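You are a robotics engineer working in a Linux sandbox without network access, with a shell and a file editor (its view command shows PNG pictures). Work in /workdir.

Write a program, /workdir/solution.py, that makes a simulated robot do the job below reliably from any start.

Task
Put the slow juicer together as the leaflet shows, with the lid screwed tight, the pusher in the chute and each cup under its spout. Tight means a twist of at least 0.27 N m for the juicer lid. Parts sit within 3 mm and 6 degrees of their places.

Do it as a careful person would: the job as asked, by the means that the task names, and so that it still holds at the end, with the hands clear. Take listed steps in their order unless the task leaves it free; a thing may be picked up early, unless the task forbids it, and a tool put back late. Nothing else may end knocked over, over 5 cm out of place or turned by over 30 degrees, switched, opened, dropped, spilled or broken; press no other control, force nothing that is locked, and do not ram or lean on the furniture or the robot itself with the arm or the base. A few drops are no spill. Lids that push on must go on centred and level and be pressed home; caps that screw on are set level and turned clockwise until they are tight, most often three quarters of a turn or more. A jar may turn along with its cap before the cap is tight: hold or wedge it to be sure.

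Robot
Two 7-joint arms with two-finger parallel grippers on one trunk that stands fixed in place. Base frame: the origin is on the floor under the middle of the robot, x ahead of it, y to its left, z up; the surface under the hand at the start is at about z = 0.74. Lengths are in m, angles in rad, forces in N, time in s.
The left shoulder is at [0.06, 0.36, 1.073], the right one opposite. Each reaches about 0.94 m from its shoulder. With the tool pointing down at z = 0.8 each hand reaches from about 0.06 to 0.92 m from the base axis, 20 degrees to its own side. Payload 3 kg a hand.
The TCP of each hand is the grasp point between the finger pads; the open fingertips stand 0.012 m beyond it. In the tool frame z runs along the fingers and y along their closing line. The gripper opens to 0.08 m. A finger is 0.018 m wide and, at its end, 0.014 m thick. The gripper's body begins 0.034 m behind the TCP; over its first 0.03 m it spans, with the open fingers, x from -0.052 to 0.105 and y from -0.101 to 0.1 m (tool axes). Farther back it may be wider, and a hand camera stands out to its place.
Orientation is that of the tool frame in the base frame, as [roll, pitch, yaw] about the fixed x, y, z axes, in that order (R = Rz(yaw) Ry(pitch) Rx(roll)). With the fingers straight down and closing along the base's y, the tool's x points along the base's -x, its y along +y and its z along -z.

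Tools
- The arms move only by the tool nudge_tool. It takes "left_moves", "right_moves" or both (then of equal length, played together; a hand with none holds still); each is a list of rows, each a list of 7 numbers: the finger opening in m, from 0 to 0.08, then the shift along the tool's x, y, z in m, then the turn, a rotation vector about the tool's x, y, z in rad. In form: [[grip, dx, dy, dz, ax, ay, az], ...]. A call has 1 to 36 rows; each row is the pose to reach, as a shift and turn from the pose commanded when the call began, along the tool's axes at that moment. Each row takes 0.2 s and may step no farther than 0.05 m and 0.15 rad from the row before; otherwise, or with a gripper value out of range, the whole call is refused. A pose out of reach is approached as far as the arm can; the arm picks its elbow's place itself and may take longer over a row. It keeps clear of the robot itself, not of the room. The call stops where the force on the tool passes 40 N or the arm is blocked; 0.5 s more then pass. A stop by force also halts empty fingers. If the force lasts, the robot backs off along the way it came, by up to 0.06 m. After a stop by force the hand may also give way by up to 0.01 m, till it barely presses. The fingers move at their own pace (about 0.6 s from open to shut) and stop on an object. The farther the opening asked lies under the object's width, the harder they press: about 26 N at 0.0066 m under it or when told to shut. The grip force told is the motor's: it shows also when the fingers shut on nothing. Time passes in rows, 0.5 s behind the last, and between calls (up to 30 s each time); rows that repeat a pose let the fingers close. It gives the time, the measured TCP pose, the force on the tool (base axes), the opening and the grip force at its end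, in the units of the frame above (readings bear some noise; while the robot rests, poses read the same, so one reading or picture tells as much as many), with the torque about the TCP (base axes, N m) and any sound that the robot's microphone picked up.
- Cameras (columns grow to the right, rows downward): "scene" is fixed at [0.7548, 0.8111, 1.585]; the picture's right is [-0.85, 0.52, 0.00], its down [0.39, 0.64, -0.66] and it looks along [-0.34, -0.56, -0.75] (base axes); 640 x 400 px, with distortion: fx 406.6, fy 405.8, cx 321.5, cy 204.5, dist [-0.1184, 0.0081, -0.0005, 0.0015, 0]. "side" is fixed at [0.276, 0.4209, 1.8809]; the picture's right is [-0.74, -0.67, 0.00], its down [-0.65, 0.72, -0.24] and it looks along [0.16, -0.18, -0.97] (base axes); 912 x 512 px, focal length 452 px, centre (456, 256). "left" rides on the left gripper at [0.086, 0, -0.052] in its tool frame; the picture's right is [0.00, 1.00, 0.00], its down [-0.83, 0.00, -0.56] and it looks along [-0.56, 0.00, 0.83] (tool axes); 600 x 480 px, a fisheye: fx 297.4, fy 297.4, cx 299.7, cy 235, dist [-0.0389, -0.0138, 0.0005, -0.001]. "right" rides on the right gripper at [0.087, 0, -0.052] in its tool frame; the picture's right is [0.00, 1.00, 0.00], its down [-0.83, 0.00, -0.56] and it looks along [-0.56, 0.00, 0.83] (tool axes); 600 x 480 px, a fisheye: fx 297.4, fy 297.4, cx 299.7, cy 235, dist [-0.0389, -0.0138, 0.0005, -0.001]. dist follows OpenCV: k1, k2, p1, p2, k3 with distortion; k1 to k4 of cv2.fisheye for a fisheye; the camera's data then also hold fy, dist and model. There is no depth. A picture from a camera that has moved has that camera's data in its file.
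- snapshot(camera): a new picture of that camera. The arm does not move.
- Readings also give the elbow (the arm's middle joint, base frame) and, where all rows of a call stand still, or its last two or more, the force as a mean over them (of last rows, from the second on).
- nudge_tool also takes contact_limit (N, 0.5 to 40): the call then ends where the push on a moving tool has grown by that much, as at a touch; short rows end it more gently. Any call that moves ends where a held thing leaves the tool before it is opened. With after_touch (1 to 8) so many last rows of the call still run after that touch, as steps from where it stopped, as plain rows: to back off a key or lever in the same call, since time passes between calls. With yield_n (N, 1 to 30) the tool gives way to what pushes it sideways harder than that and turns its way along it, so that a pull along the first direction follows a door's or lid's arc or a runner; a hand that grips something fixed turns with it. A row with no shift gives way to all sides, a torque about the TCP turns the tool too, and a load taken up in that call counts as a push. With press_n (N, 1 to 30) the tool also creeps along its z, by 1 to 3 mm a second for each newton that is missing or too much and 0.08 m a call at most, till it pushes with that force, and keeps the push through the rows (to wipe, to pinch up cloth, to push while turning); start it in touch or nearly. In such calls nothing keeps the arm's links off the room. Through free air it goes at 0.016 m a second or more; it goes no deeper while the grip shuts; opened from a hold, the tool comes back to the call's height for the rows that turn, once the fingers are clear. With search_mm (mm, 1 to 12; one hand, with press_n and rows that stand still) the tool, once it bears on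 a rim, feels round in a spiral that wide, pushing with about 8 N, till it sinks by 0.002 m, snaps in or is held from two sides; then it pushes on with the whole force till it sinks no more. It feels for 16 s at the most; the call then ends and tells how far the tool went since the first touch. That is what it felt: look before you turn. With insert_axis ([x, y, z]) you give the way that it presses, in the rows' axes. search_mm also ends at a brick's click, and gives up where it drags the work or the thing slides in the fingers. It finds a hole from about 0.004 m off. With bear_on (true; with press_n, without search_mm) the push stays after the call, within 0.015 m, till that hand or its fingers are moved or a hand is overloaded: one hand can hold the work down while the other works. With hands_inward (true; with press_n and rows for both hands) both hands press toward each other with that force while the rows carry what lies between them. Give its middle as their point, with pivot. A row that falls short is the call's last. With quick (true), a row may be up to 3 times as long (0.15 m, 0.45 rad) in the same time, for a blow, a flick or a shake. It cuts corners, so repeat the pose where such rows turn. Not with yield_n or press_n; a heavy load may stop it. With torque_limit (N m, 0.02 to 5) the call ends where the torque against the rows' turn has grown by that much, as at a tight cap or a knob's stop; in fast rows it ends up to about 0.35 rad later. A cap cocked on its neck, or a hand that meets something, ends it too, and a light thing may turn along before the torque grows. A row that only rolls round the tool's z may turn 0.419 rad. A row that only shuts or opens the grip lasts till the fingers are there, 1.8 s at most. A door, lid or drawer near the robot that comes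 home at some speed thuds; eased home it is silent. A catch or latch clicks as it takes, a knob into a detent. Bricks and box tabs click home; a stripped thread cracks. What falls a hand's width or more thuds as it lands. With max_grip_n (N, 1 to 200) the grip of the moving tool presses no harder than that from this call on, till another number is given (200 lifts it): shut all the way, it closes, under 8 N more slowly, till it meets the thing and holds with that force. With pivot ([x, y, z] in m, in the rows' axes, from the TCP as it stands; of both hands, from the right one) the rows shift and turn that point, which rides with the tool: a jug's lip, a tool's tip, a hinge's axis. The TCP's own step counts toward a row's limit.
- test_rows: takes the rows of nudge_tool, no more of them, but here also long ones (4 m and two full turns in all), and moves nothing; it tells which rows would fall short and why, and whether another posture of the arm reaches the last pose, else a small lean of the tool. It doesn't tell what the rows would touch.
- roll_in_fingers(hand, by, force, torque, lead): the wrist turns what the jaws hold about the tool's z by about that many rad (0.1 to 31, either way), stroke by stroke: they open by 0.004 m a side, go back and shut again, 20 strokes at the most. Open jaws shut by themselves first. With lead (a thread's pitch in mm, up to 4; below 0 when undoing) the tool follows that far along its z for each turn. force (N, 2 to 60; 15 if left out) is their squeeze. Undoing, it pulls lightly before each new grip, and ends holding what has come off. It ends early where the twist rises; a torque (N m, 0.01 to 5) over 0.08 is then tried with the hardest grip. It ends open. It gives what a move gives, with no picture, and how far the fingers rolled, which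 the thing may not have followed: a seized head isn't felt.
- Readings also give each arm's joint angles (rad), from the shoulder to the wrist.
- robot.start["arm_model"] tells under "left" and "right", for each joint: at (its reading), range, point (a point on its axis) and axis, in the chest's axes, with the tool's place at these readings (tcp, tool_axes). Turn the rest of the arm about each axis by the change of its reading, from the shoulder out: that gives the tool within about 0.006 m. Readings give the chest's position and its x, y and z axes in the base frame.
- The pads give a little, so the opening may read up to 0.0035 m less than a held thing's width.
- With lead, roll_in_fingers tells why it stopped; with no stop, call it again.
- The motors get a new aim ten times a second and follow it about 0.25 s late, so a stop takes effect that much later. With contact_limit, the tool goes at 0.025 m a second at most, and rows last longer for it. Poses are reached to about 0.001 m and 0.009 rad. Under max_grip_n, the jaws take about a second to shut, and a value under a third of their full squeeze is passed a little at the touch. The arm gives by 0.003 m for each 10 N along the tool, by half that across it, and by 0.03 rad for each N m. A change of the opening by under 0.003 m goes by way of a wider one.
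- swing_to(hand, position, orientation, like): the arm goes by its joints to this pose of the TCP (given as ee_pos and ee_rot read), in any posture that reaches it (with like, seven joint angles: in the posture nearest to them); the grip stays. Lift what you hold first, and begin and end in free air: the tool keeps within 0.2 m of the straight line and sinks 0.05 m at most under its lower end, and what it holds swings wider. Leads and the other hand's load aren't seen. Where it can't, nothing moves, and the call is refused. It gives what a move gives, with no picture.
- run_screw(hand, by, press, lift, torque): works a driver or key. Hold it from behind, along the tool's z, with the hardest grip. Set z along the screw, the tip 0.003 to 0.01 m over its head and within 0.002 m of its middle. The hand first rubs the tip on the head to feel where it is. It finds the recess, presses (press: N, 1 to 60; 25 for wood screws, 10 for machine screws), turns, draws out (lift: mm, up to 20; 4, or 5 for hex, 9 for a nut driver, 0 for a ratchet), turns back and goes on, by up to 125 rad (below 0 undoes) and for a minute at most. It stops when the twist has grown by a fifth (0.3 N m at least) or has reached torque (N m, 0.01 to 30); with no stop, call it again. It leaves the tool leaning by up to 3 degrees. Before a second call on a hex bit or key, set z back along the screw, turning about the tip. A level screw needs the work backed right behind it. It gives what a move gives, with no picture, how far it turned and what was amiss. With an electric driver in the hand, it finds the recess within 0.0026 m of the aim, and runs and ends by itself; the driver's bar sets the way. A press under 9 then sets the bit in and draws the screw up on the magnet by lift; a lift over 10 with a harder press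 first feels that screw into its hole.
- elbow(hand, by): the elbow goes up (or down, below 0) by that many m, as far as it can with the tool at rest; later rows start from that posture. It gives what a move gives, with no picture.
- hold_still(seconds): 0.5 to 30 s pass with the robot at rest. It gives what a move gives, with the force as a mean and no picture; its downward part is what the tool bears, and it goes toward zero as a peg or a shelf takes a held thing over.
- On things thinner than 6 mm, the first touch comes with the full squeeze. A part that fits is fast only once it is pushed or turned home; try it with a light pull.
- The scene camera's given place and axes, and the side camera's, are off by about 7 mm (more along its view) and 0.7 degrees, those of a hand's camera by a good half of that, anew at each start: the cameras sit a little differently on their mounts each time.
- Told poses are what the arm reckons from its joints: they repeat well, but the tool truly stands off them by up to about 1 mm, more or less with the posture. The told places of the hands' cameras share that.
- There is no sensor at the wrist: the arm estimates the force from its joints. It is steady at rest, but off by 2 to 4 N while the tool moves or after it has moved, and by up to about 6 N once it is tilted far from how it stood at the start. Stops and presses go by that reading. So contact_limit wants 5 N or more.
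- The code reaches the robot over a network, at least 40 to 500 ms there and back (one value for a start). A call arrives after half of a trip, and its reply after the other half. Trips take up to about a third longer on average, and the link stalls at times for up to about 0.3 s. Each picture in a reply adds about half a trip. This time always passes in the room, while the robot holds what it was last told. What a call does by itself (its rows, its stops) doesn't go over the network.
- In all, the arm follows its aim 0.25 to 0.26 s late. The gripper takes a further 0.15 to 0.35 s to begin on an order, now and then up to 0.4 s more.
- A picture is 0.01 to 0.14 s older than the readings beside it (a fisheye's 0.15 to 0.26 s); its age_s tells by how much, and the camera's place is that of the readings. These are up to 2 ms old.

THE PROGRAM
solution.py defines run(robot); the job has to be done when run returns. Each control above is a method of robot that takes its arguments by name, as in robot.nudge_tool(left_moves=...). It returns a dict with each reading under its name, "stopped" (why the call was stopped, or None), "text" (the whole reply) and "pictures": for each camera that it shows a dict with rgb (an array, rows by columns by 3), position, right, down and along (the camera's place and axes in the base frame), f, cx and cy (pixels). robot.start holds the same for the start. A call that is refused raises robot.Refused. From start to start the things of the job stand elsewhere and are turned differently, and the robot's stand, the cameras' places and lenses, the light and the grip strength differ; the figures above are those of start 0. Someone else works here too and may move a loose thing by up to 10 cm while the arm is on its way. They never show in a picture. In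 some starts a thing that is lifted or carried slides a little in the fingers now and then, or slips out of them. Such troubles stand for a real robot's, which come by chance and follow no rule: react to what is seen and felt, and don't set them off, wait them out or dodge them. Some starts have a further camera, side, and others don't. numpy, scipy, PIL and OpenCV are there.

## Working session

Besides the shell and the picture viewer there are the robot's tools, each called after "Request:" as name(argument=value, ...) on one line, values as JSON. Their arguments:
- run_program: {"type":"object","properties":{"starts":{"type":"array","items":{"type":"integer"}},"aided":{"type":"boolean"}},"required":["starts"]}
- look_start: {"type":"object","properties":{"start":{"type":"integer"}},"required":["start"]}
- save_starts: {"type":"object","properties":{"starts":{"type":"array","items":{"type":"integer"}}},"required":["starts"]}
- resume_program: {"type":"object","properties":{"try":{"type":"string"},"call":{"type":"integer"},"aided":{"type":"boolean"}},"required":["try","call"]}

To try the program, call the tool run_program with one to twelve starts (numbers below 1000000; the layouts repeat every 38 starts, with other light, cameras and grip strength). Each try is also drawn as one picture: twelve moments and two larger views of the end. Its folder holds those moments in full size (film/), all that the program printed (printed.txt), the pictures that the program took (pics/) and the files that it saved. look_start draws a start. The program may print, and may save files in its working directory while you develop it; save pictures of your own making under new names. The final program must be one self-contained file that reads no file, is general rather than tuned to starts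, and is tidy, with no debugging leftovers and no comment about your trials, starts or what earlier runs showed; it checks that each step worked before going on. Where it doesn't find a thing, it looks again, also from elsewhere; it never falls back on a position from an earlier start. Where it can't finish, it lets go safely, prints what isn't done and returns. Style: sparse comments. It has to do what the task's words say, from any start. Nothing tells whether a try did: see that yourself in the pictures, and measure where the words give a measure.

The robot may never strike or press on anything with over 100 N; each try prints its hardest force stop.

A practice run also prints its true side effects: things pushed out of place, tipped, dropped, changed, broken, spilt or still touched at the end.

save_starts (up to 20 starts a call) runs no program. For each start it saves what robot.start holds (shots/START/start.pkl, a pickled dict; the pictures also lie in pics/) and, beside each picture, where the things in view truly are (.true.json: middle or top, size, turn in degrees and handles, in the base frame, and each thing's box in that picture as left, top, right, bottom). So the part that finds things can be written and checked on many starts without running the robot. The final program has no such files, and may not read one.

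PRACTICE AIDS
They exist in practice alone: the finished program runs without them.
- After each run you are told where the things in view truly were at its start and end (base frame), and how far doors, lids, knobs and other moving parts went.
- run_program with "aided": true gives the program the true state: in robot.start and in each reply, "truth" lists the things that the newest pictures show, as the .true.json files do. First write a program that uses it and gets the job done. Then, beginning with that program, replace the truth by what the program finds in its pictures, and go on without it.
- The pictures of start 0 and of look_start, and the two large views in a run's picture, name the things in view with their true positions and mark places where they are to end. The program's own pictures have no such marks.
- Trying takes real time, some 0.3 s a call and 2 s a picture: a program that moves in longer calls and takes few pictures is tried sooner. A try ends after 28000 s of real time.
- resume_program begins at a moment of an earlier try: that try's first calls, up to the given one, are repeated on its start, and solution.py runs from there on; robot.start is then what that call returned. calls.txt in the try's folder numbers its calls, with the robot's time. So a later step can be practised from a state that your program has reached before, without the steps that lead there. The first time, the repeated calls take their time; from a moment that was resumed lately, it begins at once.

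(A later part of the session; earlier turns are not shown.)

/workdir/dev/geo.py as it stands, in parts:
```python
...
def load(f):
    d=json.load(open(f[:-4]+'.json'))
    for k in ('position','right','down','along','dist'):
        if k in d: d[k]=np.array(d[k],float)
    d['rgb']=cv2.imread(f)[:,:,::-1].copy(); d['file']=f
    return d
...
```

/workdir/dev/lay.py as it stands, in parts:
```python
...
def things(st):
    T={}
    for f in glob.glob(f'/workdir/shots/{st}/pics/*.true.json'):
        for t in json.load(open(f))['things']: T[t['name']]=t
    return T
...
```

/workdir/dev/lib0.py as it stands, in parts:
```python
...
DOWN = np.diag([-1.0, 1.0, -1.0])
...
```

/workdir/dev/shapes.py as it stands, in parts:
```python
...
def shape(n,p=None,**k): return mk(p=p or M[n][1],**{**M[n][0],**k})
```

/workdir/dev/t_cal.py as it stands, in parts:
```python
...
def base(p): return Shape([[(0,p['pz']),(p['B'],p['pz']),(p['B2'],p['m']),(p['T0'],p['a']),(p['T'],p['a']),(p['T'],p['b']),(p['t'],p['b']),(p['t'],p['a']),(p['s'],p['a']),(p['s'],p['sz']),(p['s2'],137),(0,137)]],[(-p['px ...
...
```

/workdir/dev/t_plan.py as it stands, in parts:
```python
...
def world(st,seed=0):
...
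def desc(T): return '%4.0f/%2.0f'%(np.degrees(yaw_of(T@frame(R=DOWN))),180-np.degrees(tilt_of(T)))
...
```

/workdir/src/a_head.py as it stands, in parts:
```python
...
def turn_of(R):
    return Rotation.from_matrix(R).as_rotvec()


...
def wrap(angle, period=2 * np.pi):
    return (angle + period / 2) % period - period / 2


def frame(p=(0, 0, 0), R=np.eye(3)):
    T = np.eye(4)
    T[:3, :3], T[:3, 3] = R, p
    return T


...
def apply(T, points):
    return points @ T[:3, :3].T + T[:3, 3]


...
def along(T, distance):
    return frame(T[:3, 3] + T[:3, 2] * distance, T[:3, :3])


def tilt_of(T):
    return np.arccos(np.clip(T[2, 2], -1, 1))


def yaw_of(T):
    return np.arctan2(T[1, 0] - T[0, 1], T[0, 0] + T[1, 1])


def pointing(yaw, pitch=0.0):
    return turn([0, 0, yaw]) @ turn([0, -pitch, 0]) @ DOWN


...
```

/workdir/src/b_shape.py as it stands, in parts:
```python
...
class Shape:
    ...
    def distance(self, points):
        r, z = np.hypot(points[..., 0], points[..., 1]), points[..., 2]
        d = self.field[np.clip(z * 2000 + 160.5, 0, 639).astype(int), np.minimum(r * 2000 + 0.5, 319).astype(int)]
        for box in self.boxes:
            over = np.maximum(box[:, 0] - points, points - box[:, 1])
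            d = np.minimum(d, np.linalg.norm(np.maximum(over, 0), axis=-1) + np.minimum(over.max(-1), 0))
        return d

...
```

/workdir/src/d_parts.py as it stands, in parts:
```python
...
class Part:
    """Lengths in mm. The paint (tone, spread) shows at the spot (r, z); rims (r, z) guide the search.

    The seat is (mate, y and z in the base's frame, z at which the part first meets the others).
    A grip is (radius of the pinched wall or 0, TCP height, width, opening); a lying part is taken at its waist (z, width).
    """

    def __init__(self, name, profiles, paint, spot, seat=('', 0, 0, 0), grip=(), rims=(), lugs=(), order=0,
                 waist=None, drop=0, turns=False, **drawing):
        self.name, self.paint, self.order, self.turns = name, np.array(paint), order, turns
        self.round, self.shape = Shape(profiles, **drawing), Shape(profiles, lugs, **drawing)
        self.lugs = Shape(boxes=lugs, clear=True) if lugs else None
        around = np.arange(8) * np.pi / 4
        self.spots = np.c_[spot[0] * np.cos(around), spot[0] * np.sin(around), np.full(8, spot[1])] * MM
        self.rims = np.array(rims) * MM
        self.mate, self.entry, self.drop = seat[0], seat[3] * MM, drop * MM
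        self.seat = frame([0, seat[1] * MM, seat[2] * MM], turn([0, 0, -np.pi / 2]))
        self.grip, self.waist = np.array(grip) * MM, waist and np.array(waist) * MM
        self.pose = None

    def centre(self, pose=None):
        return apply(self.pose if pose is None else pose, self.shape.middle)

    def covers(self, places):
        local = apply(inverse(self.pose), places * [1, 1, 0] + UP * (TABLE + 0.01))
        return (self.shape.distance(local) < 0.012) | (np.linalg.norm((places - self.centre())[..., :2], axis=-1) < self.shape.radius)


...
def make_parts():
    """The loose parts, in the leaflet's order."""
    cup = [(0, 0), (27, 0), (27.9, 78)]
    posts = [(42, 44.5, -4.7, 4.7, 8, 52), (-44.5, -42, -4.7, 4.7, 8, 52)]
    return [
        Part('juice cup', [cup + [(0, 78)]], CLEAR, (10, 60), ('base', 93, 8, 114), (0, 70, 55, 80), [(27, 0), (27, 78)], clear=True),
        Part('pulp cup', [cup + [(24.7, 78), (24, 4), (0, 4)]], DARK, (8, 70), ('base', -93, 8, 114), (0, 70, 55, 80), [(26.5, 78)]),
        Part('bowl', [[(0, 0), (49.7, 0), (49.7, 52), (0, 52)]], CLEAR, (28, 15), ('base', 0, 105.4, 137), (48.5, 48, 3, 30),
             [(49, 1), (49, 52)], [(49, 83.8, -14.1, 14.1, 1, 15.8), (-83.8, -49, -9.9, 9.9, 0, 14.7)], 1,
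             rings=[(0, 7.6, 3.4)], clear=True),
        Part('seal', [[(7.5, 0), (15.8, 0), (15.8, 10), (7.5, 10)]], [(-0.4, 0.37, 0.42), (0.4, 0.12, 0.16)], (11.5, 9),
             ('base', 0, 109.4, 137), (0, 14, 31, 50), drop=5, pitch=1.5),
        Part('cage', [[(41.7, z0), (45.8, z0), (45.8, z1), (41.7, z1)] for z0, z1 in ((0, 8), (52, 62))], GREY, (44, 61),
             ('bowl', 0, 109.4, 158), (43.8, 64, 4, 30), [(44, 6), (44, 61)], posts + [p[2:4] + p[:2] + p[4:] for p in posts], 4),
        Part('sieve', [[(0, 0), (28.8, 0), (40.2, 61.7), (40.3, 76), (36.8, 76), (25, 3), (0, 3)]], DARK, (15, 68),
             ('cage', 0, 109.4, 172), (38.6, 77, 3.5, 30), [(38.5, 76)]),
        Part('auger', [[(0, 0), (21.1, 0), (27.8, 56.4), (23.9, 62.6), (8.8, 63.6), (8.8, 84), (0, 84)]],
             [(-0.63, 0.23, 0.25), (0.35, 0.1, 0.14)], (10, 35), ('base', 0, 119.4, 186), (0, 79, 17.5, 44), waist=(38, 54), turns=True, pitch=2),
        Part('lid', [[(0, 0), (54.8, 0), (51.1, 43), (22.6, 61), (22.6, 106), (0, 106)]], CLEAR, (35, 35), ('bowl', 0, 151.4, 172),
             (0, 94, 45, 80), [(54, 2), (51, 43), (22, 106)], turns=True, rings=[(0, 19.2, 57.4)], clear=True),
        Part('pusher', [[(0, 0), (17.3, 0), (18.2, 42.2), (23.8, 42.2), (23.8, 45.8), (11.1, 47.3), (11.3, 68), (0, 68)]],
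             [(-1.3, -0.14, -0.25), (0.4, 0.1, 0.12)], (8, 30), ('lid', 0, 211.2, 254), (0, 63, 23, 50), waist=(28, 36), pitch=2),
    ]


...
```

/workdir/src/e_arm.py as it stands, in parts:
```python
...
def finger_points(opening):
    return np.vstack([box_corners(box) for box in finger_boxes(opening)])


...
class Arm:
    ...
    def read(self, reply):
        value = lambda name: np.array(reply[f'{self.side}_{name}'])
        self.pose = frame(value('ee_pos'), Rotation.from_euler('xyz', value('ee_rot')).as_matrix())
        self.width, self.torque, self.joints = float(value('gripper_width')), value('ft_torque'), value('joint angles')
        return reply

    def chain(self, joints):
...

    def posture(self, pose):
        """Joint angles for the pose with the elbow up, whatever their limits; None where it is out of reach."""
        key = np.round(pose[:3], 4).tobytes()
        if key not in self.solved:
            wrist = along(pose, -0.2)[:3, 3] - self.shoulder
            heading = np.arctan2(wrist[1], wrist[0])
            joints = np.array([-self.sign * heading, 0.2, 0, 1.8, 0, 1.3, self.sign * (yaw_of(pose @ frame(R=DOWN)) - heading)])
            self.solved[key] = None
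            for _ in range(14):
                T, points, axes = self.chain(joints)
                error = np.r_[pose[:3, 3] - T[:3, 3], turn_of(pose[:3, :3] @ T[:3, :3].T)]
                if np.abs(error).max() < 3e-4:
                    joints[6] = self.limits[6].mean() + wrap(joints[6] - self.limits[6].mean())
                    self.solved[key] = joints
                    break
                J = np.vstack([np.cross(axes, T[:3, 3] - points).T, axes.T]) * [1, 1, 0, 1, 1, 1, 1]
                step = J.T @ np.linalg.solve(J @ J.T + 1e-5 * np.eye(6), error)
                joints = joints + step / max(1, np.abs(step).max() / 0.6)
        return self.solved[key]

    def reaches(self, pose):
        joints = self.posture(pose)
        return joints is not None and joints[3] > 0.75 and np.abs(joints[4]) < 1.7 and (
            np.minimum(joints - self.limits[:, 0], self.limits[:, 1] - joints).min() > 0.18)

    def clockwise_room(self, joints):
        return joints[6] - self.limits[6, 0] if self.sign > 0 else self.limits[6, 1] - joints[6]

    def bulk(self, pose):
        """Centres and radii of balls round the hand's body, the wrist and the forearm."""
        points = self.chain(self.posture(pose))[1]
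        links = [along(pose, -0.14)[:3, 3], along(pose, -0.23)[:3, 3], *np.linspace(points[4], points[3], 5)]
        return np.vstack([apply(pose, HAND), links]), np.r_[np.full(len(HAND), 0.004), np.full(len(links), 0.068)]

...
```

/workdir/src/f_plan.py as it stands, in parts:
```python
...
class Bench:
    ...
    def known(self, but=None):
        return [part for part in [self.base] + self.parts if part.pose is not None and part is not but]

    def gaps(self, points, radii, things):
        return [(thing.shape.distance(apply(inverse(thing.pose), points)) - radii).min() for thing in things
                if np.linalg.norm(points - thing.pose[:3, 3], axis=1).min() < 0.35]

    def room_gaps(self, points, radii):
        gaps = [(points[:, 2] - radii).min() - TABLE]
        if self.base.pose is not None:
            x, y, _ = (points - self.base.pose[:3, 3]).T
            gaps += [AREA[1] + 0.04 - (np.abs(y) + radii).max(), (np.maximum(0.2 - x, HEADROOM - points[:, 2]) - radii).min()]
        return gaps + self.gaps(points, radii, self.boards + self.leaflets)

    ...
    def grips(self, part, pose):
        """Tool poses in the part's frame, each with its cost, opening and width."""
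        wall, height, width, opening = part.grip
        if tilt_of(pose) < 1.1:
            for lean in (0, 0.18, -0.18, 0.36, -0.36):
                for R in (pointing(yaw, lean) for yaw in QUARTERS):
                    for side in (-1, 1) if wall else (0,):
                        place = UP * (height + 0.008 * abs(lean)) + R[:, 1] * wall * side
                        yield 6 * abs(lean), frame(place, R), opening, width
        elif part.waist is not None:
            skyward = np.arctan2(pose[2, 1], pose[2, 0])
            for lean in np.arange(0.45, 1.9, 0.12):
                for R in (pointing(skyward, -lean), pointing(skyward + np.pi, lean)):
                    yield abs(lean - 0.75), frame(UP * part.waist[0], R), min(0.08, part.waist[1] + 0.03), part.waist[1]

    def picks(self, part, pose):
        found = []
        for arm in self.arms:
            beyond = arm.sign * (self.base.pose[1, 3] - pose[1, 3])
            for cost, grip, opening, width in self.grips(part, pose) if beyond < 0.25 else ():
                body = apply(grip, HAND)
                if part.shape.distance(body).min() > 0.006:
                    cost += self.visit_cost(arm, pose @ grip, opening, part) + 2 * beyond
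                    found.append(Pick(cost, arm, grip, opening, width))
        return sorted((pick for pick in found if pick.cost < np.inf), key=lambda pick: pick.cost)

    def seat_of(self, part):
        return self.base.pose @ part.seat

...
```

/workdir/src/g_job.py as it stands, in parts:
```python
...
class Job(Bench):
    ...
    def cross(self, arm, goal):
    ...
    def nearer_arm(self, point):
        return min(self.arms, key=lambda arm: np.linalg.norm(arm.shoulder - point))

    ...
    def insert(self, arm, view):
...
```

```bash
cd /workdir && cat dev/util.py dev/t_plan.py dev/t_why.py dev/lay.py dev/t_find.py dev/geo.py dev/mont.py
```

```text
import sys, glob, pickle, json, time
sys.path.insert(0,'/workdir/dev')
from geo import load, runpics
from mont import mont
def src(*names):
    return '\n'.join(open(f).read() for n in names for f in sorted(glob.glob(f'/workdir/src/{n}*.py')))
exec(src('a','b','c'))
# camera in the tool frame, from the start readings
def cam_in_tool(side,start):
    s=pickle.load(open(f'/workdir/shots/{start}/start.pkl','rb')); p=s['pictures'][side]
    T=frame(s[side+'_ee_pos'],Rotation.from_euler('xyz',s[side+'_ee_rot']).as_matrix())
    return inverse(T)@frame(p['position'],np.array([p[k] for k in ('right','down','along')]).T)
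def mkview(pic,start,opening=0.08,mount=np.eye(4)):
    side='left' if 'left' in pic['file'] else 'right'
    told=frame(pic['position'],np.array([pic[k] for k in ('right','down','along')]).T)
    v=View(pic,told@inverse(cam_in_tool(side,start)),opening,mount); v.pic=pic; v.side=side
    return v
def overlay(v,items,size=470,pad=10,whole=False):
    es=[(v.project(apply(T,e[0])),e[2]) for S,T in items for e in [v.edges(S,T)]]
    uv=np.vstack([e[0] for e in es]); w=np.concatenate([e[1] for e in es])
    if whole or len(uv)==0: lo=np.zeros(2); k=size/600; sz=(size,int(size*0.8))
    else: lo=uv.min(0)-pad; k=size/(uv.max(0)+pad-lo).max(); sz=(size,size)
    rgb=np.float32(v.pic['rgb'])*(0.6+0.4*v.free[...,None])
    im=cv2.warpAffine(rgb,np.array([[k,0,-k*lo[0]],[0,k,-k*lo[1]]]),sz,flags=cv2.INTER_CUBIC); im=(255*(np.clip(im,0,255)/255.)**0.75).astype(np.uint8)[:,:,::-1].copy()
    for u,ww in zip((uv-lo)*k,w): cv2.circle(im,(int(round(u[0]*8)),int(round(u[1]*8))),6,(0,255,0) if ww>0.5 else (255,120,0),-1,cv2.LINE_AA,3)
    return np.ascontiguousarray(im[::-1,::-1])
def vec(T): return np.round(np.r_[T[:3,3],turn_of(T[:3,:3])]*1000,1)
np.set_printoptions(suppress=True,linewidth=200,precision=3)
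from util import *
exec(src('d','e','f','g'))
from lay import things
TN={'base':'slow juicer base','bowl':'juicer bowl','juice cup':'juice cup','pulp cup':'pulp cup','cage':'wiper cage','sieve':'sieve basket','seal':'shaft seal','lid':'juicer lid','pusher':'pusher','auger':'auger'}
class Rob:
    Refused=KeyError
    def __init__(s,st): s.start=pickle.load(open(f'/workdir/shots/{st}/start.pkl','rb'))
def world(st,seed=0):
    rng=np.random.default_rng(seed); T=things(st); J=Job(Rob(st)); b=np.array([*T['slow juicer base']['centre'][:2],0.74]); J.base.pose=frame(b)
    J.boards=[Thing(BOARD_SHAPE,frame([*t['centre'][:2],.74])@spin(np.radians(t['yaw']+90))) for n,t in T.items() if 'board' in n]
    t=T.get('slow juicer leaflet',dict(centre=b+[.28,0,0],yaw=-90)); J.leaflets=[Thing(LEAFLET_SHAPE,frame([*t['centre'][:2],.74])@spin(np.radians(t['yaw']+90))@frame([-.0965,0,0],turn([0,-.94,0])))]
    for p in J.parts:
        t=T.get(TN[p.name])
        if t is None: continue
        c=np.array(t['centre']); a=rng.uniform(0,7)
        if t['tilt']<60:
            B=min(J.boards,key=lambda B:np.linalg.norm(B.pose[:3,3]-c)); l=apply(inverse(B.pose),c); k=np.argmax(abs(l[:2])-[.15,.13]); d=B.pose[:3,k]*np.sign(l[k]); a=np.arctan2(d[1],d[0])
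        p.pose=frame(c,turn(np.radians(t['tilt'])*np.array([-np.sin(a),np.cos(a),0])))@spin(np.radians(t['yaw']))@frame(-p.shape.middle)
        if t['tilt']<1: p.pose[2,3]=.74+.011*(t['foot_top_z'][0]>.745)
    return J
def desc(T): return '%4.0f/%2.0f'%(np.degrees(yaw_of(T@frame(R=DOWN))),180-np.degrees(tilt_of(T)))
if __name__=='__main__':
  for st in map(int,sys.argv[1:]):
    J=world(st); print(st,end=': '); t0=time.time()
    for p in J.parts:
        for k in range(4):
            if p.pose is None: p.pose=J.seat_of(p); break
            P=J.plan(p,p.pose)
            if P is None: print('**NONE**',p.name,end=' | '); p.pose=J.seat_of(p); break
            print(p.name[:5],P.pick.arm.side[0],'%.1f'%P.cost,desc(p.pose@P.pick.grip),'' if P.seats else 'RELAY',end=' | '); p.pose=P.goal
            if P.seats: break
        J.seated.append(p)
    print('%.0fs'%(time.time()-t0),flush=True)
from t_plan import *
for st,name in ((1,'auger'),(3,'auger'),(3,'pulp cup')):
    J=world(st); p=J.named[name]
    for q in J.parts:
        if q is p: break
        q.pose=J.seat_of(q); J.seated.append(q)
    print(st,name,'centre',p.centre(),'axis',p.pose[:3,2],'base',J.base.pose[:3,3])
    picks=J.picks(p,p.pose); print(' picks',len(picks),[(k.arm.side[0],round(float(k.cost),1),desc(p.pose@k.grip)) for k in picks[:6]])
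    arm=J.arms[1]
    if not picks:
        for cost,grip,opening,width in list(J.grips(p,p.pose))[:24]:
            T=p.pose@grip; q=arm.posture(T)
            if q is None: print('  ',desc(T),'no ik'); continue
            body,r=arm.bulk(T); tips=apply(T,finger_points(opening))
            print('  ',desc(T),arm.reaches(T),np.round(q,2),'self %.3f'%p.shape.distance(apply(grip,HAND)).min(),np.round(J.room_gaps(body,r),3),np.round(J.room_gaps(tips,0),3))
    else:
        print(' spots',np.round(J.free_spots(p,p.shape.radius),3).tolist())
        for goals in list(J.stopovers(p,p.pose))[:10]:
            P=J.cheapest(p,picks[:30],goals,False); print('   ',np.round(goals[0][:3,3],2),P and round(float(P.cost),1))
import json,glob,numpy as np,cv2,sys
sys.path.insert(0,'dev')
from mont import mont
def things(st):
    T={}
    for f in glob.glob(f'/workdir/shots/{st}/pics/*.true.json'):
        for t in json.load(open(f))['things']: T[t['name']]=t
    return T
if __name__=='__main__':
    ims=[]
    for st in range(20):
        T=things(st); im=np.full((250,450,3),255,np.uint8); b=T['slow juicer base']['centre']
        P=lambda x,y:(int(225-(y-b[1])*320),int(150-(x-b[0])*320))
        for n,t in T.items():
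            c=t['centre']; s=t['size']; a=np.radians(t['yaw'])
            if c[2]>1.1: continue
            if any(k in n for k in('board','leaflet','base','cloth','towel')):
                R=np.array([[np.cos(a),-np.sin(a)],[np.sin(a),np.cos(a)]])
                q=[P(*(np.array(c[:2])+R@[u*s[0]/2,v*s[1]/2])) for u,v in((1,1),(1,-1),(-1,-1),(-1,1))]
                cv2.polylines(im,[np.array(q)],True,(120,120,120),1)
            else:
                col=(0,0,255) if t['tilt']>60 else (0,150,255) if t['tilt']>2 else (0,120,0)
                cv2.circle(im,P(*c[:2]),int(s[1]/2*320),col,1); lab={'juice cup':'j','pulp cup':'p','juicer bowl':'B','shaft seal':'o','wiper cage':'C','sieve basket':'S','auger':'A','pusher':'U','juicer lid':'L'}.get(n,n)
                cv2.putText(im,lab,tuple(np.array(P(*c[:2]))+[-4,4]),0,0.4,col,1)
                if t['tilt']>60 or lab=='B': cv2.line(im,P(*c[:2]),P(c[0]+0.085*np.cos(a),c[1]+0.085*np.sin(a)),col,1)
        cv2.putText(im,f'{st} b={b[0]:.2f},{b[1]:.2f}',(3,12),0,0.45,(0,0,0),1); cv2.rectangle(im,(0,0),(449,249),(0,0,0),1)
        ims.append(im)
        l=([t for n,t in T.items() if 'leaflet' in n] or [dict(centre=[0,0],yaw=0)])[0]; print(st,np.round(np.array(l['centre'][:2])-b[:2],3),l['yaw'],[ (np.round(np.array(t['centre'][:2])-b[:2],2).tolist(),t['yaw']) for n,t in sorted(T.items()) if 'board' in n])
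    mont(ims,4,'v/a.png')
from util import *
exec(src('d'))
from t_cal import sets
from lay import things
TN={'base':'slow juicer base','bowl':'juicer bowl','juice cup':'juice cup','pulp cup':'pulp cup','cage':'wiper cage','sieve':'sieve basket','seal':'shaft seal','lid':'juicer lid','pusher':'pusher','auger':'auger'}
par,mounts=pickle.load(open('dev/joint.pkl','rb')); SETS=sets(); ims=[]
for j in range(0,12,2):
    st,_,b,_,T=SETS[j]; V=[]; parts=make_parts(); base=make_base(); T={**things(st),**T}
    for k in (j,j+1):
        W=SETS[k][3]; o=[]
        for sub in ([2,3,4,5,6,7,8],[1,2,3,5,7],[1,2,4,6,8],[1,2,3,7]):
            pose,m=calibrate(base.shape,frame(b),[W[i] for i in sub]); c=cam_in_tool(SETS[k][1],st); q=apply(inverse(c),np.array([0,0,0.05]))
            o.append(np.round(c[:3,:3]@(apply(m,q)-apply(mounts[k],q))*1000,1))
        print('cal',*o)
        for v in W: v.mount(mounts[k])
        V+=W[:3]
    base.pose=pose
    grid=table_grid(b[:2]+[0.02,-0.04],(0.32,0.64)); print('start',st,end=': '); taken=[base]; t0=time.time()
    for i in (5,4,7,1,2,0,6,3,8):
        p=parts[i]; p.pose=P=search(p,V,grid,taken); t=T.get(TN[p.name])
        if P is None: print(p.name,'NONE',end=' | '); continue
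        taken.append(p)
        print('%s %.2f d%.0f t%.0f/%d'%(p.name,merit(p,P,nearest_views(V,p.centre())),np.linalg.norm(p.centre(P)-t['centre'])*1000,np.degrees(tilt_of(P)),t['tilt']),end=' | ')
    print('%.1fs'%(time.time()-t0)); t0=time.time()
    items=[]
    for y,n in ((0.3,'juicer basket board'),(-0.3,'juicer lid board')):
        P=find_board(V,b+[0,y,0]); items.append((BOARD_SHAPE,P)); print('   board',vec(P)[[0,1,5]],T.get(n,{}).get('centre'),np.radians(T.get(n,{'yaw':0})['yaw']+90).round(3))
    P=find_leaflet(V,b+[0.2,0,0]); t=T.get('slow juicer leaflet'); print('   leaflet',apply(P,np.array([0.1635,0,0])),np.degrees(np.arctan2(-P[0,1],P[1,1]))-90,t and (t['centre'],t['yaw']),'%.1fs'%(time.time()-t0))
    ims.append(overlay(V[2],items+[(Shape(boxes=[(0,327,-210,210,-1,0)],pitch=8),P)],size=600,whole=True))
mont(ims,3,'v/a.png')
import numpy as np, cv2, json, glob, pickle
def load(f):
    d=json.load(open(f[:-4]+'.json'))
    for k in ('position','right','down','along','dist'):
        if k in d: d[k]=np.array(d[k],float)
    d['rgb']=cv2.imread(f)[:,:,::-1].copy(); d['file']=f
    return d
def runpics(run):
    return [load(f) for f in sorted(glob.glob(f'{run}/pics/*.png')) if not f.split('/')[-1].startswith('000')]
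def project(c,P):
    P=np.asarray(P,float); Q=(P-c['position'])@np.array([c['right'],c['down'],c['along']]).T
    x,y,z=Q[...,0],Q[...,1],Q[...,2]
    if c.get('model')=='fisheye':
        r=np.hypot(x,y)+1e-12; t=np.arctan2(r,z); k=c['dist']; t2=t*t
        s=t*(1+t2*(k[0]+t2*(k[1]+t2*(k[2]+t2*k[3]))))/r
        x,y=x*s,y*s
    else:
        x,y=x/z,y/z
        if 'dist' in c:
            k1,k2,p1,p2,k3=c['dist']; r2=x*x+y*y; s=1+r2*(k1+r2*(k2+r2*k3))
            x,y=x*s+2*p1*x*y+p2*(r2+2*x*x),y*s+p1*(r2+2*y*y)+2*p2*x*y
    return np.stack([c['cx']+c['f']*x,c['cy']+c.get('fy',c['f'])*y],-1)
def virt(c,target,half=0.075,n=450):
    """pinhole view toward the target with z up"""
    a=np.array(target)-c['position']; D=np.linalg.norm(a); a/=D
    r=np.cross(a,[0,0,1.0])
    if np.linalg.norm(r)<0.3: r=-c['right']-a*(-c['right']@a)
    r/=np.linalg.norm(r); d=np.cross(a,r)
    g=(np.arange(n)-(n-1)/2)*2*half/n
    P=np.array(target)+g[None,:,None]*r+g[:,None,None]*d
    uv=project(c,P).astype(np.float32)
    im=cv2.remap(c['rgb'],uv[...,0],uv[...,1],cv2.INTER_CUBIC)
    return dict(position=c['position'],right=r,down=d,along=a,f=D*n/2/half,cx=(n-1)/2,cy=(n-1)/2,rgb=im)
import sys, cv2, numpy as np
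def mont(ims, cols, out, scale=1.0):
    h=max(i.shape[0] for i in ims); w=max(i.shape[1] for i in ims)
    rows=(len(ims)+cols-1)//cols
    M=np.zeros((rows*h,cols*w,3),np.uint8)
    for k,i in enumerate(ims): M[k//cols*h:k//cols*h+i.shape[0],k%cols*w:k%cols*w+i.shape[1]]=i
    if scale!=1: M=cv2.resize(M,None,fx=scale,fy=scale,interpolation=cv2.INTER_CUBIC if scale>1 else cv2.INTER_AREA)
    cv2.imwrite(out,M)
if __name__=='__main__':
    out,cols,scale=sys.argv[1],int(sys.argv[2]),float(sys.argv[3])
    ims=[]
    for f in sys.argv[4:]:
        i=cv2.imread(f)
        if 'left' in f or 'right' in f: i=np.ascontiguousarray(i[::-1,::-1])
        cv2.putText(i,f.split('/')[-1],(5,15),0,0.5,(0,255,0),1)
        ims.append(i)
    mont(ims,cols,out,scale)
```

```bash
cd /workdir && python3 - <<'E'
import pickle, numpy as np
np.set_printoptions(precision=3,suppress=True)
s=pickle.load(open('shots/0/start.pkl','rb'))
print(s.keys())
for side in ('left','right'):
    m=s['arm_model'][side]
    for k in m: print(side,k,np.array(m[k]))
E
ls runs
```

```text
dict_keys(['stopped', 'text', 'clock', 'left_ee_pos', 'left_ee_rot', 'left_ft_force', 'left_ft_torque', 'left_gripper_width', 'left_finger_force', 'left_joint angles', 'left_elbow', 'right_ee_pos', 'right_ee_rot', 'right_ft_force', 'right_ft_torque', 'right_gripper_width', 'right_finger_force', 'right_joint angles', 'right_elbow', 'chest position', 'chest axes', 'pictures', 'arm_model'])
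left at [-0.012 -0.357 -0.053  2.21  -0.019  1.288 -0.056]
left range [[-2.862  2.862]
 [-1.728  1.728]
 [-2.862  2.862]
 [ 0.105  3.037]
 [-2.862  2.862]
 [-0.576  3.124]
 [-3.648  2.077]]
left point [[ 0.06   0.36   0.   ]
 [ 0.06   0.36   0.   ]
 [-0.05   0.359  0.296]
 [ 0.027  0.364  0.325]
 [ 0.418  0.388  0.297]
 [ 0.418  0.388  0.297]
 [ 0.506  0.392  0.19 ]]
left axis [[ 0.     0.    -1.   ]
 [-0.012  1.     0.   ]
 [ 0.349  0.004 -0.937]
 [-0.061  0.998 -0.018]
 [-0.959 -0.054  0.279]
 [-0.056  0.998 -0.001]
 [ 0.     0.001  1.   ]]
left slides [False False False False False False False]
left tcp [0.505 0.392 0.09 ]
left tool_axes [[-1.    -0.     0.   ]
 [-0.     1.    -0.001]
 [-0.    -0.001 -1.   ]]
right at [ 0.477  0.075  0.071  1.842 -0.006  1.225  0.55 ]
right range [[-2.862  2.862]
 [-1.728  1.728]
 [-2.862  2.862]
 [ 0.105  3.037]
 [-2.862  2.862]
 [-0.576  3.124]
 [-3.648  2.077]]
right point [[ 0.06  -0.36   0.   ]
 [ 0.06  -0.36   0.   ]
 [ 0.081 -0.349  0.315]
 [ 0.151 -0.306  0.309]
 [ 0.483 -0.103  0.256]
 [ 0.483 -0.103  0.256]
 [ 0.558 -0.057  0.149]]
right axis [[ 0.     0.     1.   ]
 [-0.459  0.888  0.   ]
 [ 0.067  0.035  0.997]
 [-0.521  0.854  0.005]
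 [ 0.802  0.492 -0.339]
 [-0.523  0.852 -0.   ]
 [ 0.    -0.    -1.   ]]
right slides [False False False False False False False]
right tcp [ 0.558 -0.057  0.049]
right tool_axes [[-1.  0. -0.]
 [ 0.  1. -0.]
 [ 0. -0. -1.]]
002_start0
003_start0
004_start0
004_start1
004_start10
004_start13
004_start3
004_start6
004_start8
004_start9
005_start12
006_start12
007_start12
```

```bash
cd /workdir && cat > dev/t_why.py <<'E'
from t_plan import *
st,name=int(sys.argv[1]),sys.argv[2]
J=world(st); p=J.named[name]
for q in J.parts:
    if q is p: break
    q.pose=J.seat_of(q); J.seated.append(q)
print(st,name,'centre',p.centre(),'axis',p.pose[:3,2],'base',J.base.pose[:3,3])
picks=J.picks(p,p.pose); print(' picks',len(picks),[(k.arm.side[0],round(float(k.cost),1),desc(p.pose@k.grip)) for k in picks[:6]])
arm=J.nearer_arm(p.centre())
G=list(J.grips(p,p.pose))
for cost,grip,opening,width in G[::max(1,len(G)//30)]:
    T=p.pose@grip; q=arm.posture(T)
    if q is None: print('  ',desc(T),'no ik'); continue
    body,r=arm.bulk(T); tips=apply(T,finger_points(opening))
    print('  ',desc(T),int(arm.reaches(T)),np.round(q,2),'self %.3f'%p.shape.distance(apply(grip,HAND)).min(),np.round(J.room_gaps(body,r),3),np.round(min(J.room_gaps(tips,0)),3),np.round(min(J.gaps(body,r,J.known(p))+[1]),3))
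E
python3 dev/t_why.py 3 'pulp cup'; python3 dev/t_why.py 1 auger; python3 - <<'E'
import sys; sys.path.insert(0,'/workdir/dev')
from lay import things
for st in (1,2,3,9): print(st,things(st).get('auger'))
print(things(6).get('pusher'))
E
```

```text
3 pulp cup centre [ 0.395 -0.362  0.784] axis [-0.242 -0.013  0.97 ] base [0.615 0.05  0.74 ]
 picks 0 []
     50/14 0 [-0.05  0.1   0.    3.05 -0.09 -0.26 -0.83] self 0.026 [0.082 0.189 0.393 0.1  ] 0.051 0.066
    104/14 0 [-0.05  0.1   0.    3.05 -0.09 -0.26 -1.77] self 0.026 [0.077 0.172 0.393 0.1  ] 0.049 0.066
    158/14 0 [-0.05  0.1   0.    3.05 -0.09 -0.26 -2.71] self 0.026 [0.088 0.175 0.393 0.1  ] 0.055 0.066
   -148/14 0 [-0.05  0.1   0.    3.05 -0.09 -0.26 -3.65] self 0.026 [0.087 0.178 0.393 0.1  ] 0.054 0.066
    -94/14 0 [-0.05  0.1   0.    3.05 -0.09 -0.26  1.69] self 0.026 [0.078 0.213 0.393 0.1  ] 0.049 0.066
    -40/14 0 [-0.05  0.1   0.    3.05 -0.09 -0.26  0.75] self 0.026 [0.083 0.183 0.393 0.1  ] 0.052 0.066
     14/14 0 [-0.05  0.1   0.    3.05 -0.09 -0.26 -0.2 ] self 0.026 [0.092 0.174 0.393 0.1  ] 0.058 0.066
     69/21 0 [ 0.15  0.09  0.    2.79  2.04  0.15 -3.08] self 0.023 [0.075 0.164 0.4   0.098] 0.05 0.065
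    123/13 0 [ 0.16  0.06  0.    2.87  1.31  0.14 -3.28] self 0.023 [0.082 0.171 0.38  0.098] 0.052 0.064
    176/ 4 0 [ 0.06  0.04  0.    2.97  0.29  0.08 -3.3 ] self 0.023 [0.101 0.175 0.369 0.097] 0.058 0.064
   -131/10 0 [-0.19  0.06  0.    2.89 -1.17  0.11 -3.03] self 0.023 [0.086 0.173 0.378 0.098] 0.054 0.064
    -77/19 0 [-0.18  0.09  0.    2.79 -1.99  0.12 -3.14] self 0.023 [0.075 0.169 0.399 0.098] 0.049 0.064
    -23/24 0 [ 0.08  0.23  0.    3.09  0.16 -0.59  0.33] self 0.023 [0.073 0.179 0.416 0.097] 0.055 0.066
     33/24 0 [-0.2   0.22  0.    3.08 -0.35 -0.56 -0.44] self 0.023 [0.074 0.169 0.414 0.1  ] 0.055 0.07
     85/16 0 [-0.2   0.08  0.    2.82 -1.73  0.12  0.04] self 0.023 [0.076 0.167 0.391 0.098] 0.05 0.064
    139/23 0 [ 0.18  0.21  0.    3.08  0.33 -0.53 -2.57] self 0.023 [0.079 0.19  0.412 0.098] 0.052 0.064
   -166/24 0 [-0.11  0.24  0.    3.09 -0.18 -0.61 -3.33] self 0.023 [0.09  0.17  0.417 0.102] 0.058 0.069
   -111/21 0 [0.15 0.09 0.   2.79 2.04 0.15 0.06] self 0.023 [0.075 0.179 0.4   0.098] 0.05 0.065
    -57/13 0 [ 0.16  0.06  0.    2.87  1.31  0.14 -0.14] self 0.023 [0.082 0.182 0.38  0.098] 0.052 0.064
     -4/ 4 0 [ 0.06  0.04  0.    2.97  0.29  0.08 -0.16] self 0.023 [0.101 0.175 0.369 0.097] 0.058 0.064
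     52/32 0 [ 0.02  0.04  0.    2.84  2.24  0.35 -3.09] self 0.020 [0.058 0.155 0.412 0.095] 0.053 0.068
    107/22 1 [ 0.01  0.04  0.    2.85  1.33  0.37 -3.13] self 0.020 [0.074 0.138 0.38  0.094] 0.05 0.069
    159/10 0 [ 0.    0.03  0.    2.87  0.42  0.36 -3.17] self 0.020 [0.093 0.162 0.339 0.094] 0.058 0.065
   -149/11 0 [-0.03  0.03  0.    2.87 -0.55  0.35 -3.18] self 0.020 [0.091 0.189 0.346 0.093] 0.057 0.067
    -97/23 1 [-0.05  0.04  0.    2.85 -1.53  0.33 -3.17] self 0.020 [0.073 0.207 0.389 0.077] 0.05 0.068
    -42/32 0 [-0.04  0.05  0.    2.82 -2.48  0.32 -3.14] self 0.020 [0.057 0.197 0.407 0.094] 0.053 0.064
     14/34 0 [-0.16  0.43  0.    3.09 -0.22 -0.97 -0.23] self 0.020 [0.051 0.166 0.438 0.102] 0.059 0.071
     66/19 0 [-0.05  0.04  0.    2.86 -1.2   0.34 -0.03] self 0.020 [0.077 0.198 0.374 0.094] 0.051 0.068
    120/30 0 [-0.05  0.05  0.    2.83 -2.16  0.33 -0.01] self 0.020 [0.072 0.202 0.41  0.094] 0.051 0.065
    176/35 0 [ 0.01  0.44  0.    3.1   0.02 -1.   -3.08] self 0.020 [0.081 0.178 0.43  0.101] 0.06 0.069
   -128/32 0 [0.02 0.04 0.   2.84 2.24 0.35 0.05] self 0.020 [0.074 0.155 0.412 0.095] 0.053 0.068
    -73/22 1 [0.01 0.04 0.   2.85 1.33 0.37 0.01] self 0.020 [0.074 0.138 0.38  0.094] 0.05 0.069
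    -21/10 0 [ 0.    0.03  0.    2.87  0.42  0.36 -0.03] self 0.020 [0.093 0.162 0.339 0.094] 0.058 0.065
     31/11 0 [-0.03  0.03  0.    2.87 -0.55  0.35 -0.04] self 0.020 [0.091 0.189 0.346 0.094] 0.057 0.067
1 auger centre [ 0.464 -0.578  0.768] axis [-0.446 -0.887  0.122] base [ 0.615 -0.05   0.74 ]
 picks 2 [('r', 0.4, '  63/12'), ('r', 0.6, '  63/18')]
     63/57 1 [-0.78  0.61  0.    2.2   1.09  1.13 -2.79] self -0.007 [-0.042 -0.065  0.366  0.099] 0.013 0.05
   -117/57 1 [-0.78  0.61  0.    2.2   1.09  1.13  0.35] self -0.007 [ 0.005 -0.065  0.366  0.099] 0.013 0.05
     63/50 1 [-0.73  0.56  0.    2.25  1.07  1.01 -2.76] self -0.007 [-0.029 -0.051  0.359  0.096] 0.013 0.056
   -117/50 1 [-0.73  0.56  0.    2.25  1.07  1.01  0.39] self -0.007 [ 0.013 -0.051  0.359  0.096] 0.013 0.056
     63/43 1 [-0.69  0.51  0.    2.29  1.05  0.88 -2.71] self -0.002 [-0.016 -0.034  0.352  0.093] 0.013 0.064
   -117/43 1 [-0.69  0.51  0.    2.29  1.05  0.88  0.43] self -0.002 [ 0.021 -0.034  0.352  0.093] 0.013 0.064
     63/37 1 [-0.63  0.48  0.    2.33  1.02  0.76 -2.65] self 0.001 [-0.002 -0.015  0.346  0.09 ] 0.013 0.07
   -117/37 1 [-0.63  0.48  0.    2.33  1.02  0.76  0.49] self 0.001 [ 0.029 -0.015  0.346  0.09 ] 0.013 0.07
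     63/30 1 [-0.58  0.45  0.    2.36  0.98  0.64 -2.57] self 0.001 [0.012 0.006 0.341 0.086] 0.013 0.075
   -117/30 1 [-0.58  0.45  0.    2.36  0.98  0.64  0.57] self 0.001 [0.038 0.006 0.341 0.086] 0.013 0.075
     63/23 1 [-0.53  0.43  0.    2.39  0.9   0.52 -2.47] self 0.001 [0.027 0.028 0.333 0.083] 0.013 0.077
   -117/23 1 [-0.53  0.43  0.    2.39  0.9   0.52  0.67] self 0.001 [0.046 0.028 0.333 0.083] 0.013 0.077
     63/16 1 [-0.49  0.42  0.    2.43  0.77  0.41 -2.32] self 0.001 [0.041 0.051 0.323 0.079] 0.014 0.078
   -117/16 1 [-0.49  0.42  0.    2.43  0.77  0.41  0.82] self 0.001 [0.051 0.051 0.323 0.079] 0.014 0.078
     63/ 9 1 [-0.46  0.42  0.    2.46  0.55  0.3  -2.1 ] self 0.003 [0.054 0.056 0.317 0.074] 0.014 0.079
   -117/ 9 1 [-0.46  0.42  0.    2.46  0.55  0.3   1.04] self 0.003 [0.054 0.075 0.317 0.074] 0.014 0.079
     63/ 2 1 [-0.47  0.41  0.    2.49  0.16  0.24 -1.74] self 0.005 [0.057 0.064 0.315 0.07 ] 0.015 0.079
   -117/ 2 1 [-0.47  0.41  0.    2.49  0.16  0.24  1.4 ] self 0.005 [0.057 0.095 0.315 0.066] 0.015 0.079
     63/ 5 1 [-0.51  0.41  0.    2.49 -0.33  0.25 -1.29] self 0.005 [0.056 0.07  0.315 0.064] 0.015 0.079
   -117/ 5 1 [-0.51  0.41  0.    2.49 -0.33  0.25  1.85] self 0.005 [0.056 0.102 0.315 0.053] 0.015 0.079
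     63/12 1 [-0.51  0.42  0.    2.45 -0.67  0.33 -0.97] self 0.007 [0.053 0.077 0.319 0.056] 0.014 0.078
   -117/12 0 [-0.51  0.42  0.    2.45 -0.67  0.33  2.17] self 0.007 [0.051 0.107 0.319 0.04 ] 0.014 0.078
     63/18 1 [-0.48  0.43  0.    2.42 -0.85  0.43 -0.77] self 0.007 [0.05  0.086 0.326 0.048] 0.013 0.078
   -117/18 0 [-0.48  0.43  0.    2.42 -0.85  0.43 -3.92] self 0.007 [0.036 0.114 0.326 0.025] 0.013 0.078
     63/25 1 [-0.43  0.44  0.    2.39 -0.96  0.55 -0.64] self 0.004 [0.043 0.095 0.327 0.04 ] 0.013 0.076
   -117/25 0 [-0.43  0.44  0.    2.39 -0.96  0.55 -3.78] self 0.004 [0.022 0.12  0.327 0.011] 0.013 0.076
1 {'name': 'auger', 'centre': [0.464, -0.578, 0.768], 'size': [0.06, 0.06, 0.084], 'yaw': 179.0, 'tilt': 83, 'foot_top_z': [0.721, 0.815], 'box': [-7, 151, -2, 167]}
2 {'name': 'auger', 'centre': [0.701, -0.623, 0.768], 'size': [0.06, 0.06, 0.084], 'yaw': -170.0, 'tilt': 83, 'foot_top_z': [0.727, 0.809], 'box': [-3, 168, 20, 200]}
3 {'name': 'auger', 'centre': [0.598, -0.483, 0.768], 'size': [0.06, 0.06, 0.084], 'yaw': -171.0, 'tilt': 83, 'foot_top_z': [0.724, 0.812], 'box': [6, 172, 32, 203]}
9 {'name': 'auger', 'centre': [0.731, -0.291, 0.768], 'size': [0.06, 0.06, 0.084], 'yaw': 78.0, 'tilt': 83, 'foot_top_z': [0.723, 0.813], 'box': [74, 230, 102, 274]}
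{'name': 'pusher', 'centre': [0.625, -0.423, 0.762], 'size': [0.048, 0.048, 0.068], 'yaw': -166.0, 'tilt': 82, 'foot_top_z': [0.725, 0.8], 'box': [16, 168, 40, 195]}
```

```bash
cd /workdir && python3 - <<'E'
import re
p='src/e_arm.py'; s=open(p).read()
old=s[s.index("    def posture(self, pose):"):s.index("    def clockwise_room")]
new='''    def posture(self, pose):
        """Joint angles for the pose with the elbow up, whatever their limits; None where it is out of reach."""
        key = np.round(pose[:3], 4).tobytes()
        if key not in self.solved:
            wrist = along(pose, -0.2)[:3, 3] - self.shoulder
            heading = np.arctan2(wrist[1], wrist[0])
            joints = np.array([-self.sign * heading, 0.3, 0, 2.0, 0, 0.8, self.sign * (yaw_of(pose @ frame(R=DOWN)) - heading)])
            self.solved[key], straight = None, np.array([0, 0, 1, 0, 0.6, 0, 0]) * 1e-5
            for _ in range(16):
                T, points, axes = self.chain(joints)
                error = np.r_[pose[:3, 3] - T[:3, 3], turn_of(pose[:3, :3] @ T[:3, :3].T)]
                J = np.vstack([np.cross(axes, T[:3, 3] - points).T, axes.T])
                step = np.linalg.solve(J.T @ J + np.diag(straight + 3e-6), J.T @ error - straight * joints)
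                if np.abs(error).max() < 5e-4 and np.abs(step).max() < 0.03:
                    joints[6] = self.limits[6].mean() + wrap(joints[6] - self.limits[6].mean())
                    self.solved[key] = joints
                    break
                joints = joints + step / max(1, np.abs(step).max() / 0.5)
        return self.solved[key]

    def reaches(self, pose):
        joints = self.posture(pose)
        return joints is not None and joints[3] > 0.75 and np.abs(joints[4]) < 1.7 and (
            np.minimum(joints - self.limits[:, 0], self.limits[:, 1] - joints) > [0.2, 0.2, 0.2, 0.1, 0.2, 0.2, 0.18]).all()

'''
s=s.replace(old,new); open(p,'w').write(s)
p='src/f_plan.py'; s=open(p).read()
old=s[s.index("        elif part.waist is not None:"):s.index("    def picks(")]
new='''        elif not wall and tilt_of(pose) < 2.0:
            skyward = np.arctan2(pose[2, 1], pose[2, 0])
            for lean in np.arange(0.6, 1.7, 0.1):
                for R in (pointing(skyward, -lean), pointing(skyward + np.pi, lean)):
                    yield abs(lean - 0.85), frame(UP * (height + 0.002), R), opening, width

'''
s=s.replace(old,new); open(p,'w').write(s)
p='src/d_parts.py'; s=open(p).read()
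s=s.replace("; a lying part is taken at its waist (z, width).",".").replace("waist=None, drop=0","drop=0").replace("self.grip, self.waist = np.array(grip) * MM, waist and np.array(waist) * MM","self.grip = np.array(grip) * MM").replace(" waist=(38, 54),","").replace(" waist=(28, 36),","")
open(p,'w').write(s)
E
python3 dev/t_why.py 3 'pulp cup' | head -24; python3 dev/t_why.py 1 auger
```

```text
3 pulp cup centre [ 0.395 -0.362  0.784] axis [-0.242 -0.013  0.97 ] base [0.615 0.05  0.74 ]
 picks 14 [('r', 1.4, '  -4/ 7'), ('r', 1.4, '  14/ 7'), ('r', 1.5, ' -21/10'), ('r', 1.5, '  31/11'), ('r', 1.6, ' 176/ 7'), ('r', 1.6, ' -38/14')]
     50/14 0 [-0.05  0.1   0.01  3.05 -0.09 -0.26 -0.83] self 0.026 [0.082 0.189 0.393 0.1  ] 0.051 0.066
    104/14 0 [-0.05  0.1   0.01  3.05 -0.09 -0.26 -1.77] self 0.026 [0.077 0.172 0.393 0.1  ] 0.049 0.066
    158/14 0 [-0.05  0.1   0.01  3.05 -0.09 -0.26 -2.71] self 0.026 [0.088 0.175 0.393 0.1  ] 0.055 0.066
   -148/14 0 [-0.05  0.1   0.01  3.05 -0.09 -0.26 -3.66] self 0.026 [0.087 0.178 0.393 0.1  ] 0.054 0.066
    -94/14 0 [-0.05  0.1   0.01  3.05 -0.09 -0.26  1.68] self 0.026 [0.078 0.213 0.393 0.1  ] 0.049 0.066
    -40/14 0 [-0.05  0.1   0.01  3.05 -0.09 -0.26  0.74] self 0.026 [0.083 0.183 0.393 0.1  ] 0.052 0.066
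     14/14 0 [-0.05  0.1   0.01  3.05 -0.09 -0.26 -0.2 ] self 0.026 [0.092 0.174 0.393 0.1  ] 0.058 0.066
     69/21 0 [ 0.27  0.08 -0.12  2.79  2.03  0.16 -3.06] self 0.023 [0.075 0.164 0.401 0.098] 0.05 0.065
    123/13 1 [ 0.13  0.06  0.03  2.87  1.3   0.14 -3.28] self 0.023 [0.082 0.171 0.38  0.098] 0.052 0.064
    176/ 4 0 [ 0.    0.03  0.05  2.97  0.27  0.08 -3.29] self 0.023 [0.101 0.175 0.369 0.097] 0.058 0.064
   -131/10 1 [-0.13  0.06 -0.06  2.89 -1.16  0.1  -3.04] self 0.023 [0.086 0.173 0.378 0.098] 0.054 0.064
    -77/19 0 [-0.31  0.09  0.12  2.79 -1.98  0.13 -3.16] self 0.023 [0.075 0.168 0.399 0.098] 0.049 0.064
    -23/24 0 [ 0.09  0.23 -0.01  3.09  0.16 -0.59  0.33] self 0.023 [0.073 0.179 0.416 0.097] 0.055 0.066
     33/24 0 [-0.25  0.22  0.05  3.08 -0.33 -0.56 -0.46] self 0.023 [0.074 0.169 0.414 0.1  ] 0.055 0.07
     85/16 0 [-0.23  0.08  0.03  2.82 -1.72  0.12  0.03] self 0.023 [0.076 0.167 0.391 0.098] 0.05 0.064
    139/23 0 [ 0.22  0.21 -0.05  3.08  0.31 -0.53 -2.55] self 0.023 [0.079 0.19  0.412 0.098] 0.052 0.064
   -166/24 0 [-0.12  0.24  0.01  3.09 -0.17 -0.6  -3.34] self 0.023 [0.09  0.17  0.417 0.102] 0.058 0.069
   -111/21 0 [ 0.27  0.08 -0.12  2.79  2.03  0.16  0.08] self 0.023 [0.075 0.179 0.401 0.098] 0.05 0.065
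    -57/13 1 [ 0.13  0.06  0.03  2.87  1.3   0.14 -0.13] self 0.023 [0.082 0.182 0.38  0.098] 0.052 0.064
     -4/ 4 0 [ 0.    0.03  0.05  2.97  0.27  0.08 -0.15] self 0.023 [0.101 0.175 0.369 0.097] 0.058 0.064
     52/32 0 [ 0.05  0.04 -0.03  2.84  2.24  0.36 -3.09] self 0.020 [0.058 0.155 0.412 0.095] 0.053 0.068
    107/22 1 [ 0.    0.04  0.01  2.85  1.33  0.37 -3.13] self 0.020 [0.074 0.138 0.38  0.094] 0.05 0.069
1 auger centre [ 0.464 -0.578  0.768] axis [-0.446 -0.887  0.122] base [ 0.615 -0.05   0.74 ]
 picks 10 [('r', -0.1, '-117/ 3'), ('r', -0.1, '-117/ 9'), ('r', -0.0, '  63/ 3'), ('r', 0.0, '-117/ 3'), ('r', 0.0, '  63/ 3'), ('r', 0.1, '  63/ 9')]
     63/49 1 [-1.07  0.57  0.25  2.24  0.85  0.92 -2.66] self 0.026 [-0.021 -0.085  0.383  0.132] 0.018 0.062
   -117/49 1 [-1.07  0.57  0.25  2.24  0.85  0.92  0.48] self 0.026 [ 0.02  -0.085  0.383  0.132] 0.018 0.062
     63/43 1 [-1.03  0.53  0.25  2.28  0.83  0.83 -2.62] self 0.026 [-0.009 -0.07   0.371  0.132] 0.018 0.068
   -117/43 1 [-1.03  0.53  0.25  2.28  0.83  0.83  0.52] self 0.026 [ 0.027 -0.07   0.371  0.132] 0.018 0.068
     63/37 1 [-1.    0.5   0.26  2.31  0.8   0.73 -2.57] self 0.026 [ 0.002 -0.055  0.363  0.129] 0.018 0.073
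   -117/37 1 [-1.    0.5   0.26  2.31  0.8   0.73  0.57] self 0.026 [ 0.034 -0.055  0.363  0.129] 0.018 0.073
     63/31 1 [-0.97  0.47  0.26  2.35  0.75  0.63 -2.5 ] self 0.025 [ 0.014 -0.038  0.354  0.126] 0.018 0.076
   -117/31 1 [-0.97  0.47  0.26  2.35  0.75  0.63  0.64] self 0.025 [ 0.041 -0.038  0.354  0.126] 0.018 0.076
     63/26 1 [-0.94  0.45  0.27  2.38  0.68  0.53 -2.42] self 0.025 [ 0.026 -0.02   0.345  0.123] 0.018 0.077
   -117/26 1 [-0.94  0.45  0.27  2.38  0.68  0.53  0.73] self 0.025 [ 0.048 -0.02   0.345  0.123] 0.018 0.077
     63/20 1 [-0.91  0.43  0.27  2.42  0.57  0.44 -2.3 ] self 0.023 [ 0.038 -0.001  0.336  0.119] 0.018 0.078
   -117/20 1 [-0.9   0.43  0.27  2.42  0.57  0.44  0.84] self 0.023 [ 0.054 -0.001  0.336  0.112] 0.018 0.078
     63/14 1 [-0.86  0.42  0.24  2.45  0.43  0.36 -2.15] self 0.019 [0.05  0.014 0.326 0.115] 0.019 0.079
   -117/14 1 [-0.86  0.42  0.24  2.45  0.43  0.36  1.  ] self 0.019 [0.057 0.019 0.326 0.101] 0.019 0.079
     63/ 9 1 [-0.78  0.41  0.18  2.47  0.26  0.3  -1.97] self 0.017 [0.06  0.019 0.316 0.109] 0.02 0.08
   -117/ 9 1 [-0.78  0.41  0.18  2.47  0.26  0.3   1.17] self 0.017 [0.06  0.039 0.316 0.089] 0.02 0.08
     63/ 3 1 [-0.65  0.4   0.06  2.49  0.09  0.26 -1.78] self 0.013 [0.062 0.025 0.31  0.103] 0.02 0.08
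   -117/ 3 1 [-0.65  0.4   0.06  2.49  0.09  0.26  1.36] self 0.013 [0.062 0.056 0.31  0.078] 0.02 0.08
     63/ 3 1 [-0.51  0.4  -0.07  2.49 -0.1   0.24 -1.58] self 0.010 [0.062 0.031 0.31  0.096] 0.02 0.08
   -117/ 3 1 [-0.51  0.4  -0.07  2.49 -0.1   0.24  1.57] self 0.010 [0.062 0.062 0.31  0.066] 0.02 0.08
     63/ 9 1 [-0.35  0.41 -0.21  2.49 -0.28  0.25 -1.38] self 0.007 [0.059 0.036 0.312 0.09 ] 0.02 0.08
   -117/ 9 1 [-0.35  0.41 -0.21  2.49 -0.28  0.25  1.76] self 0.007 [0.059 0.067 0.312 0.054] 0.02 0.08
```

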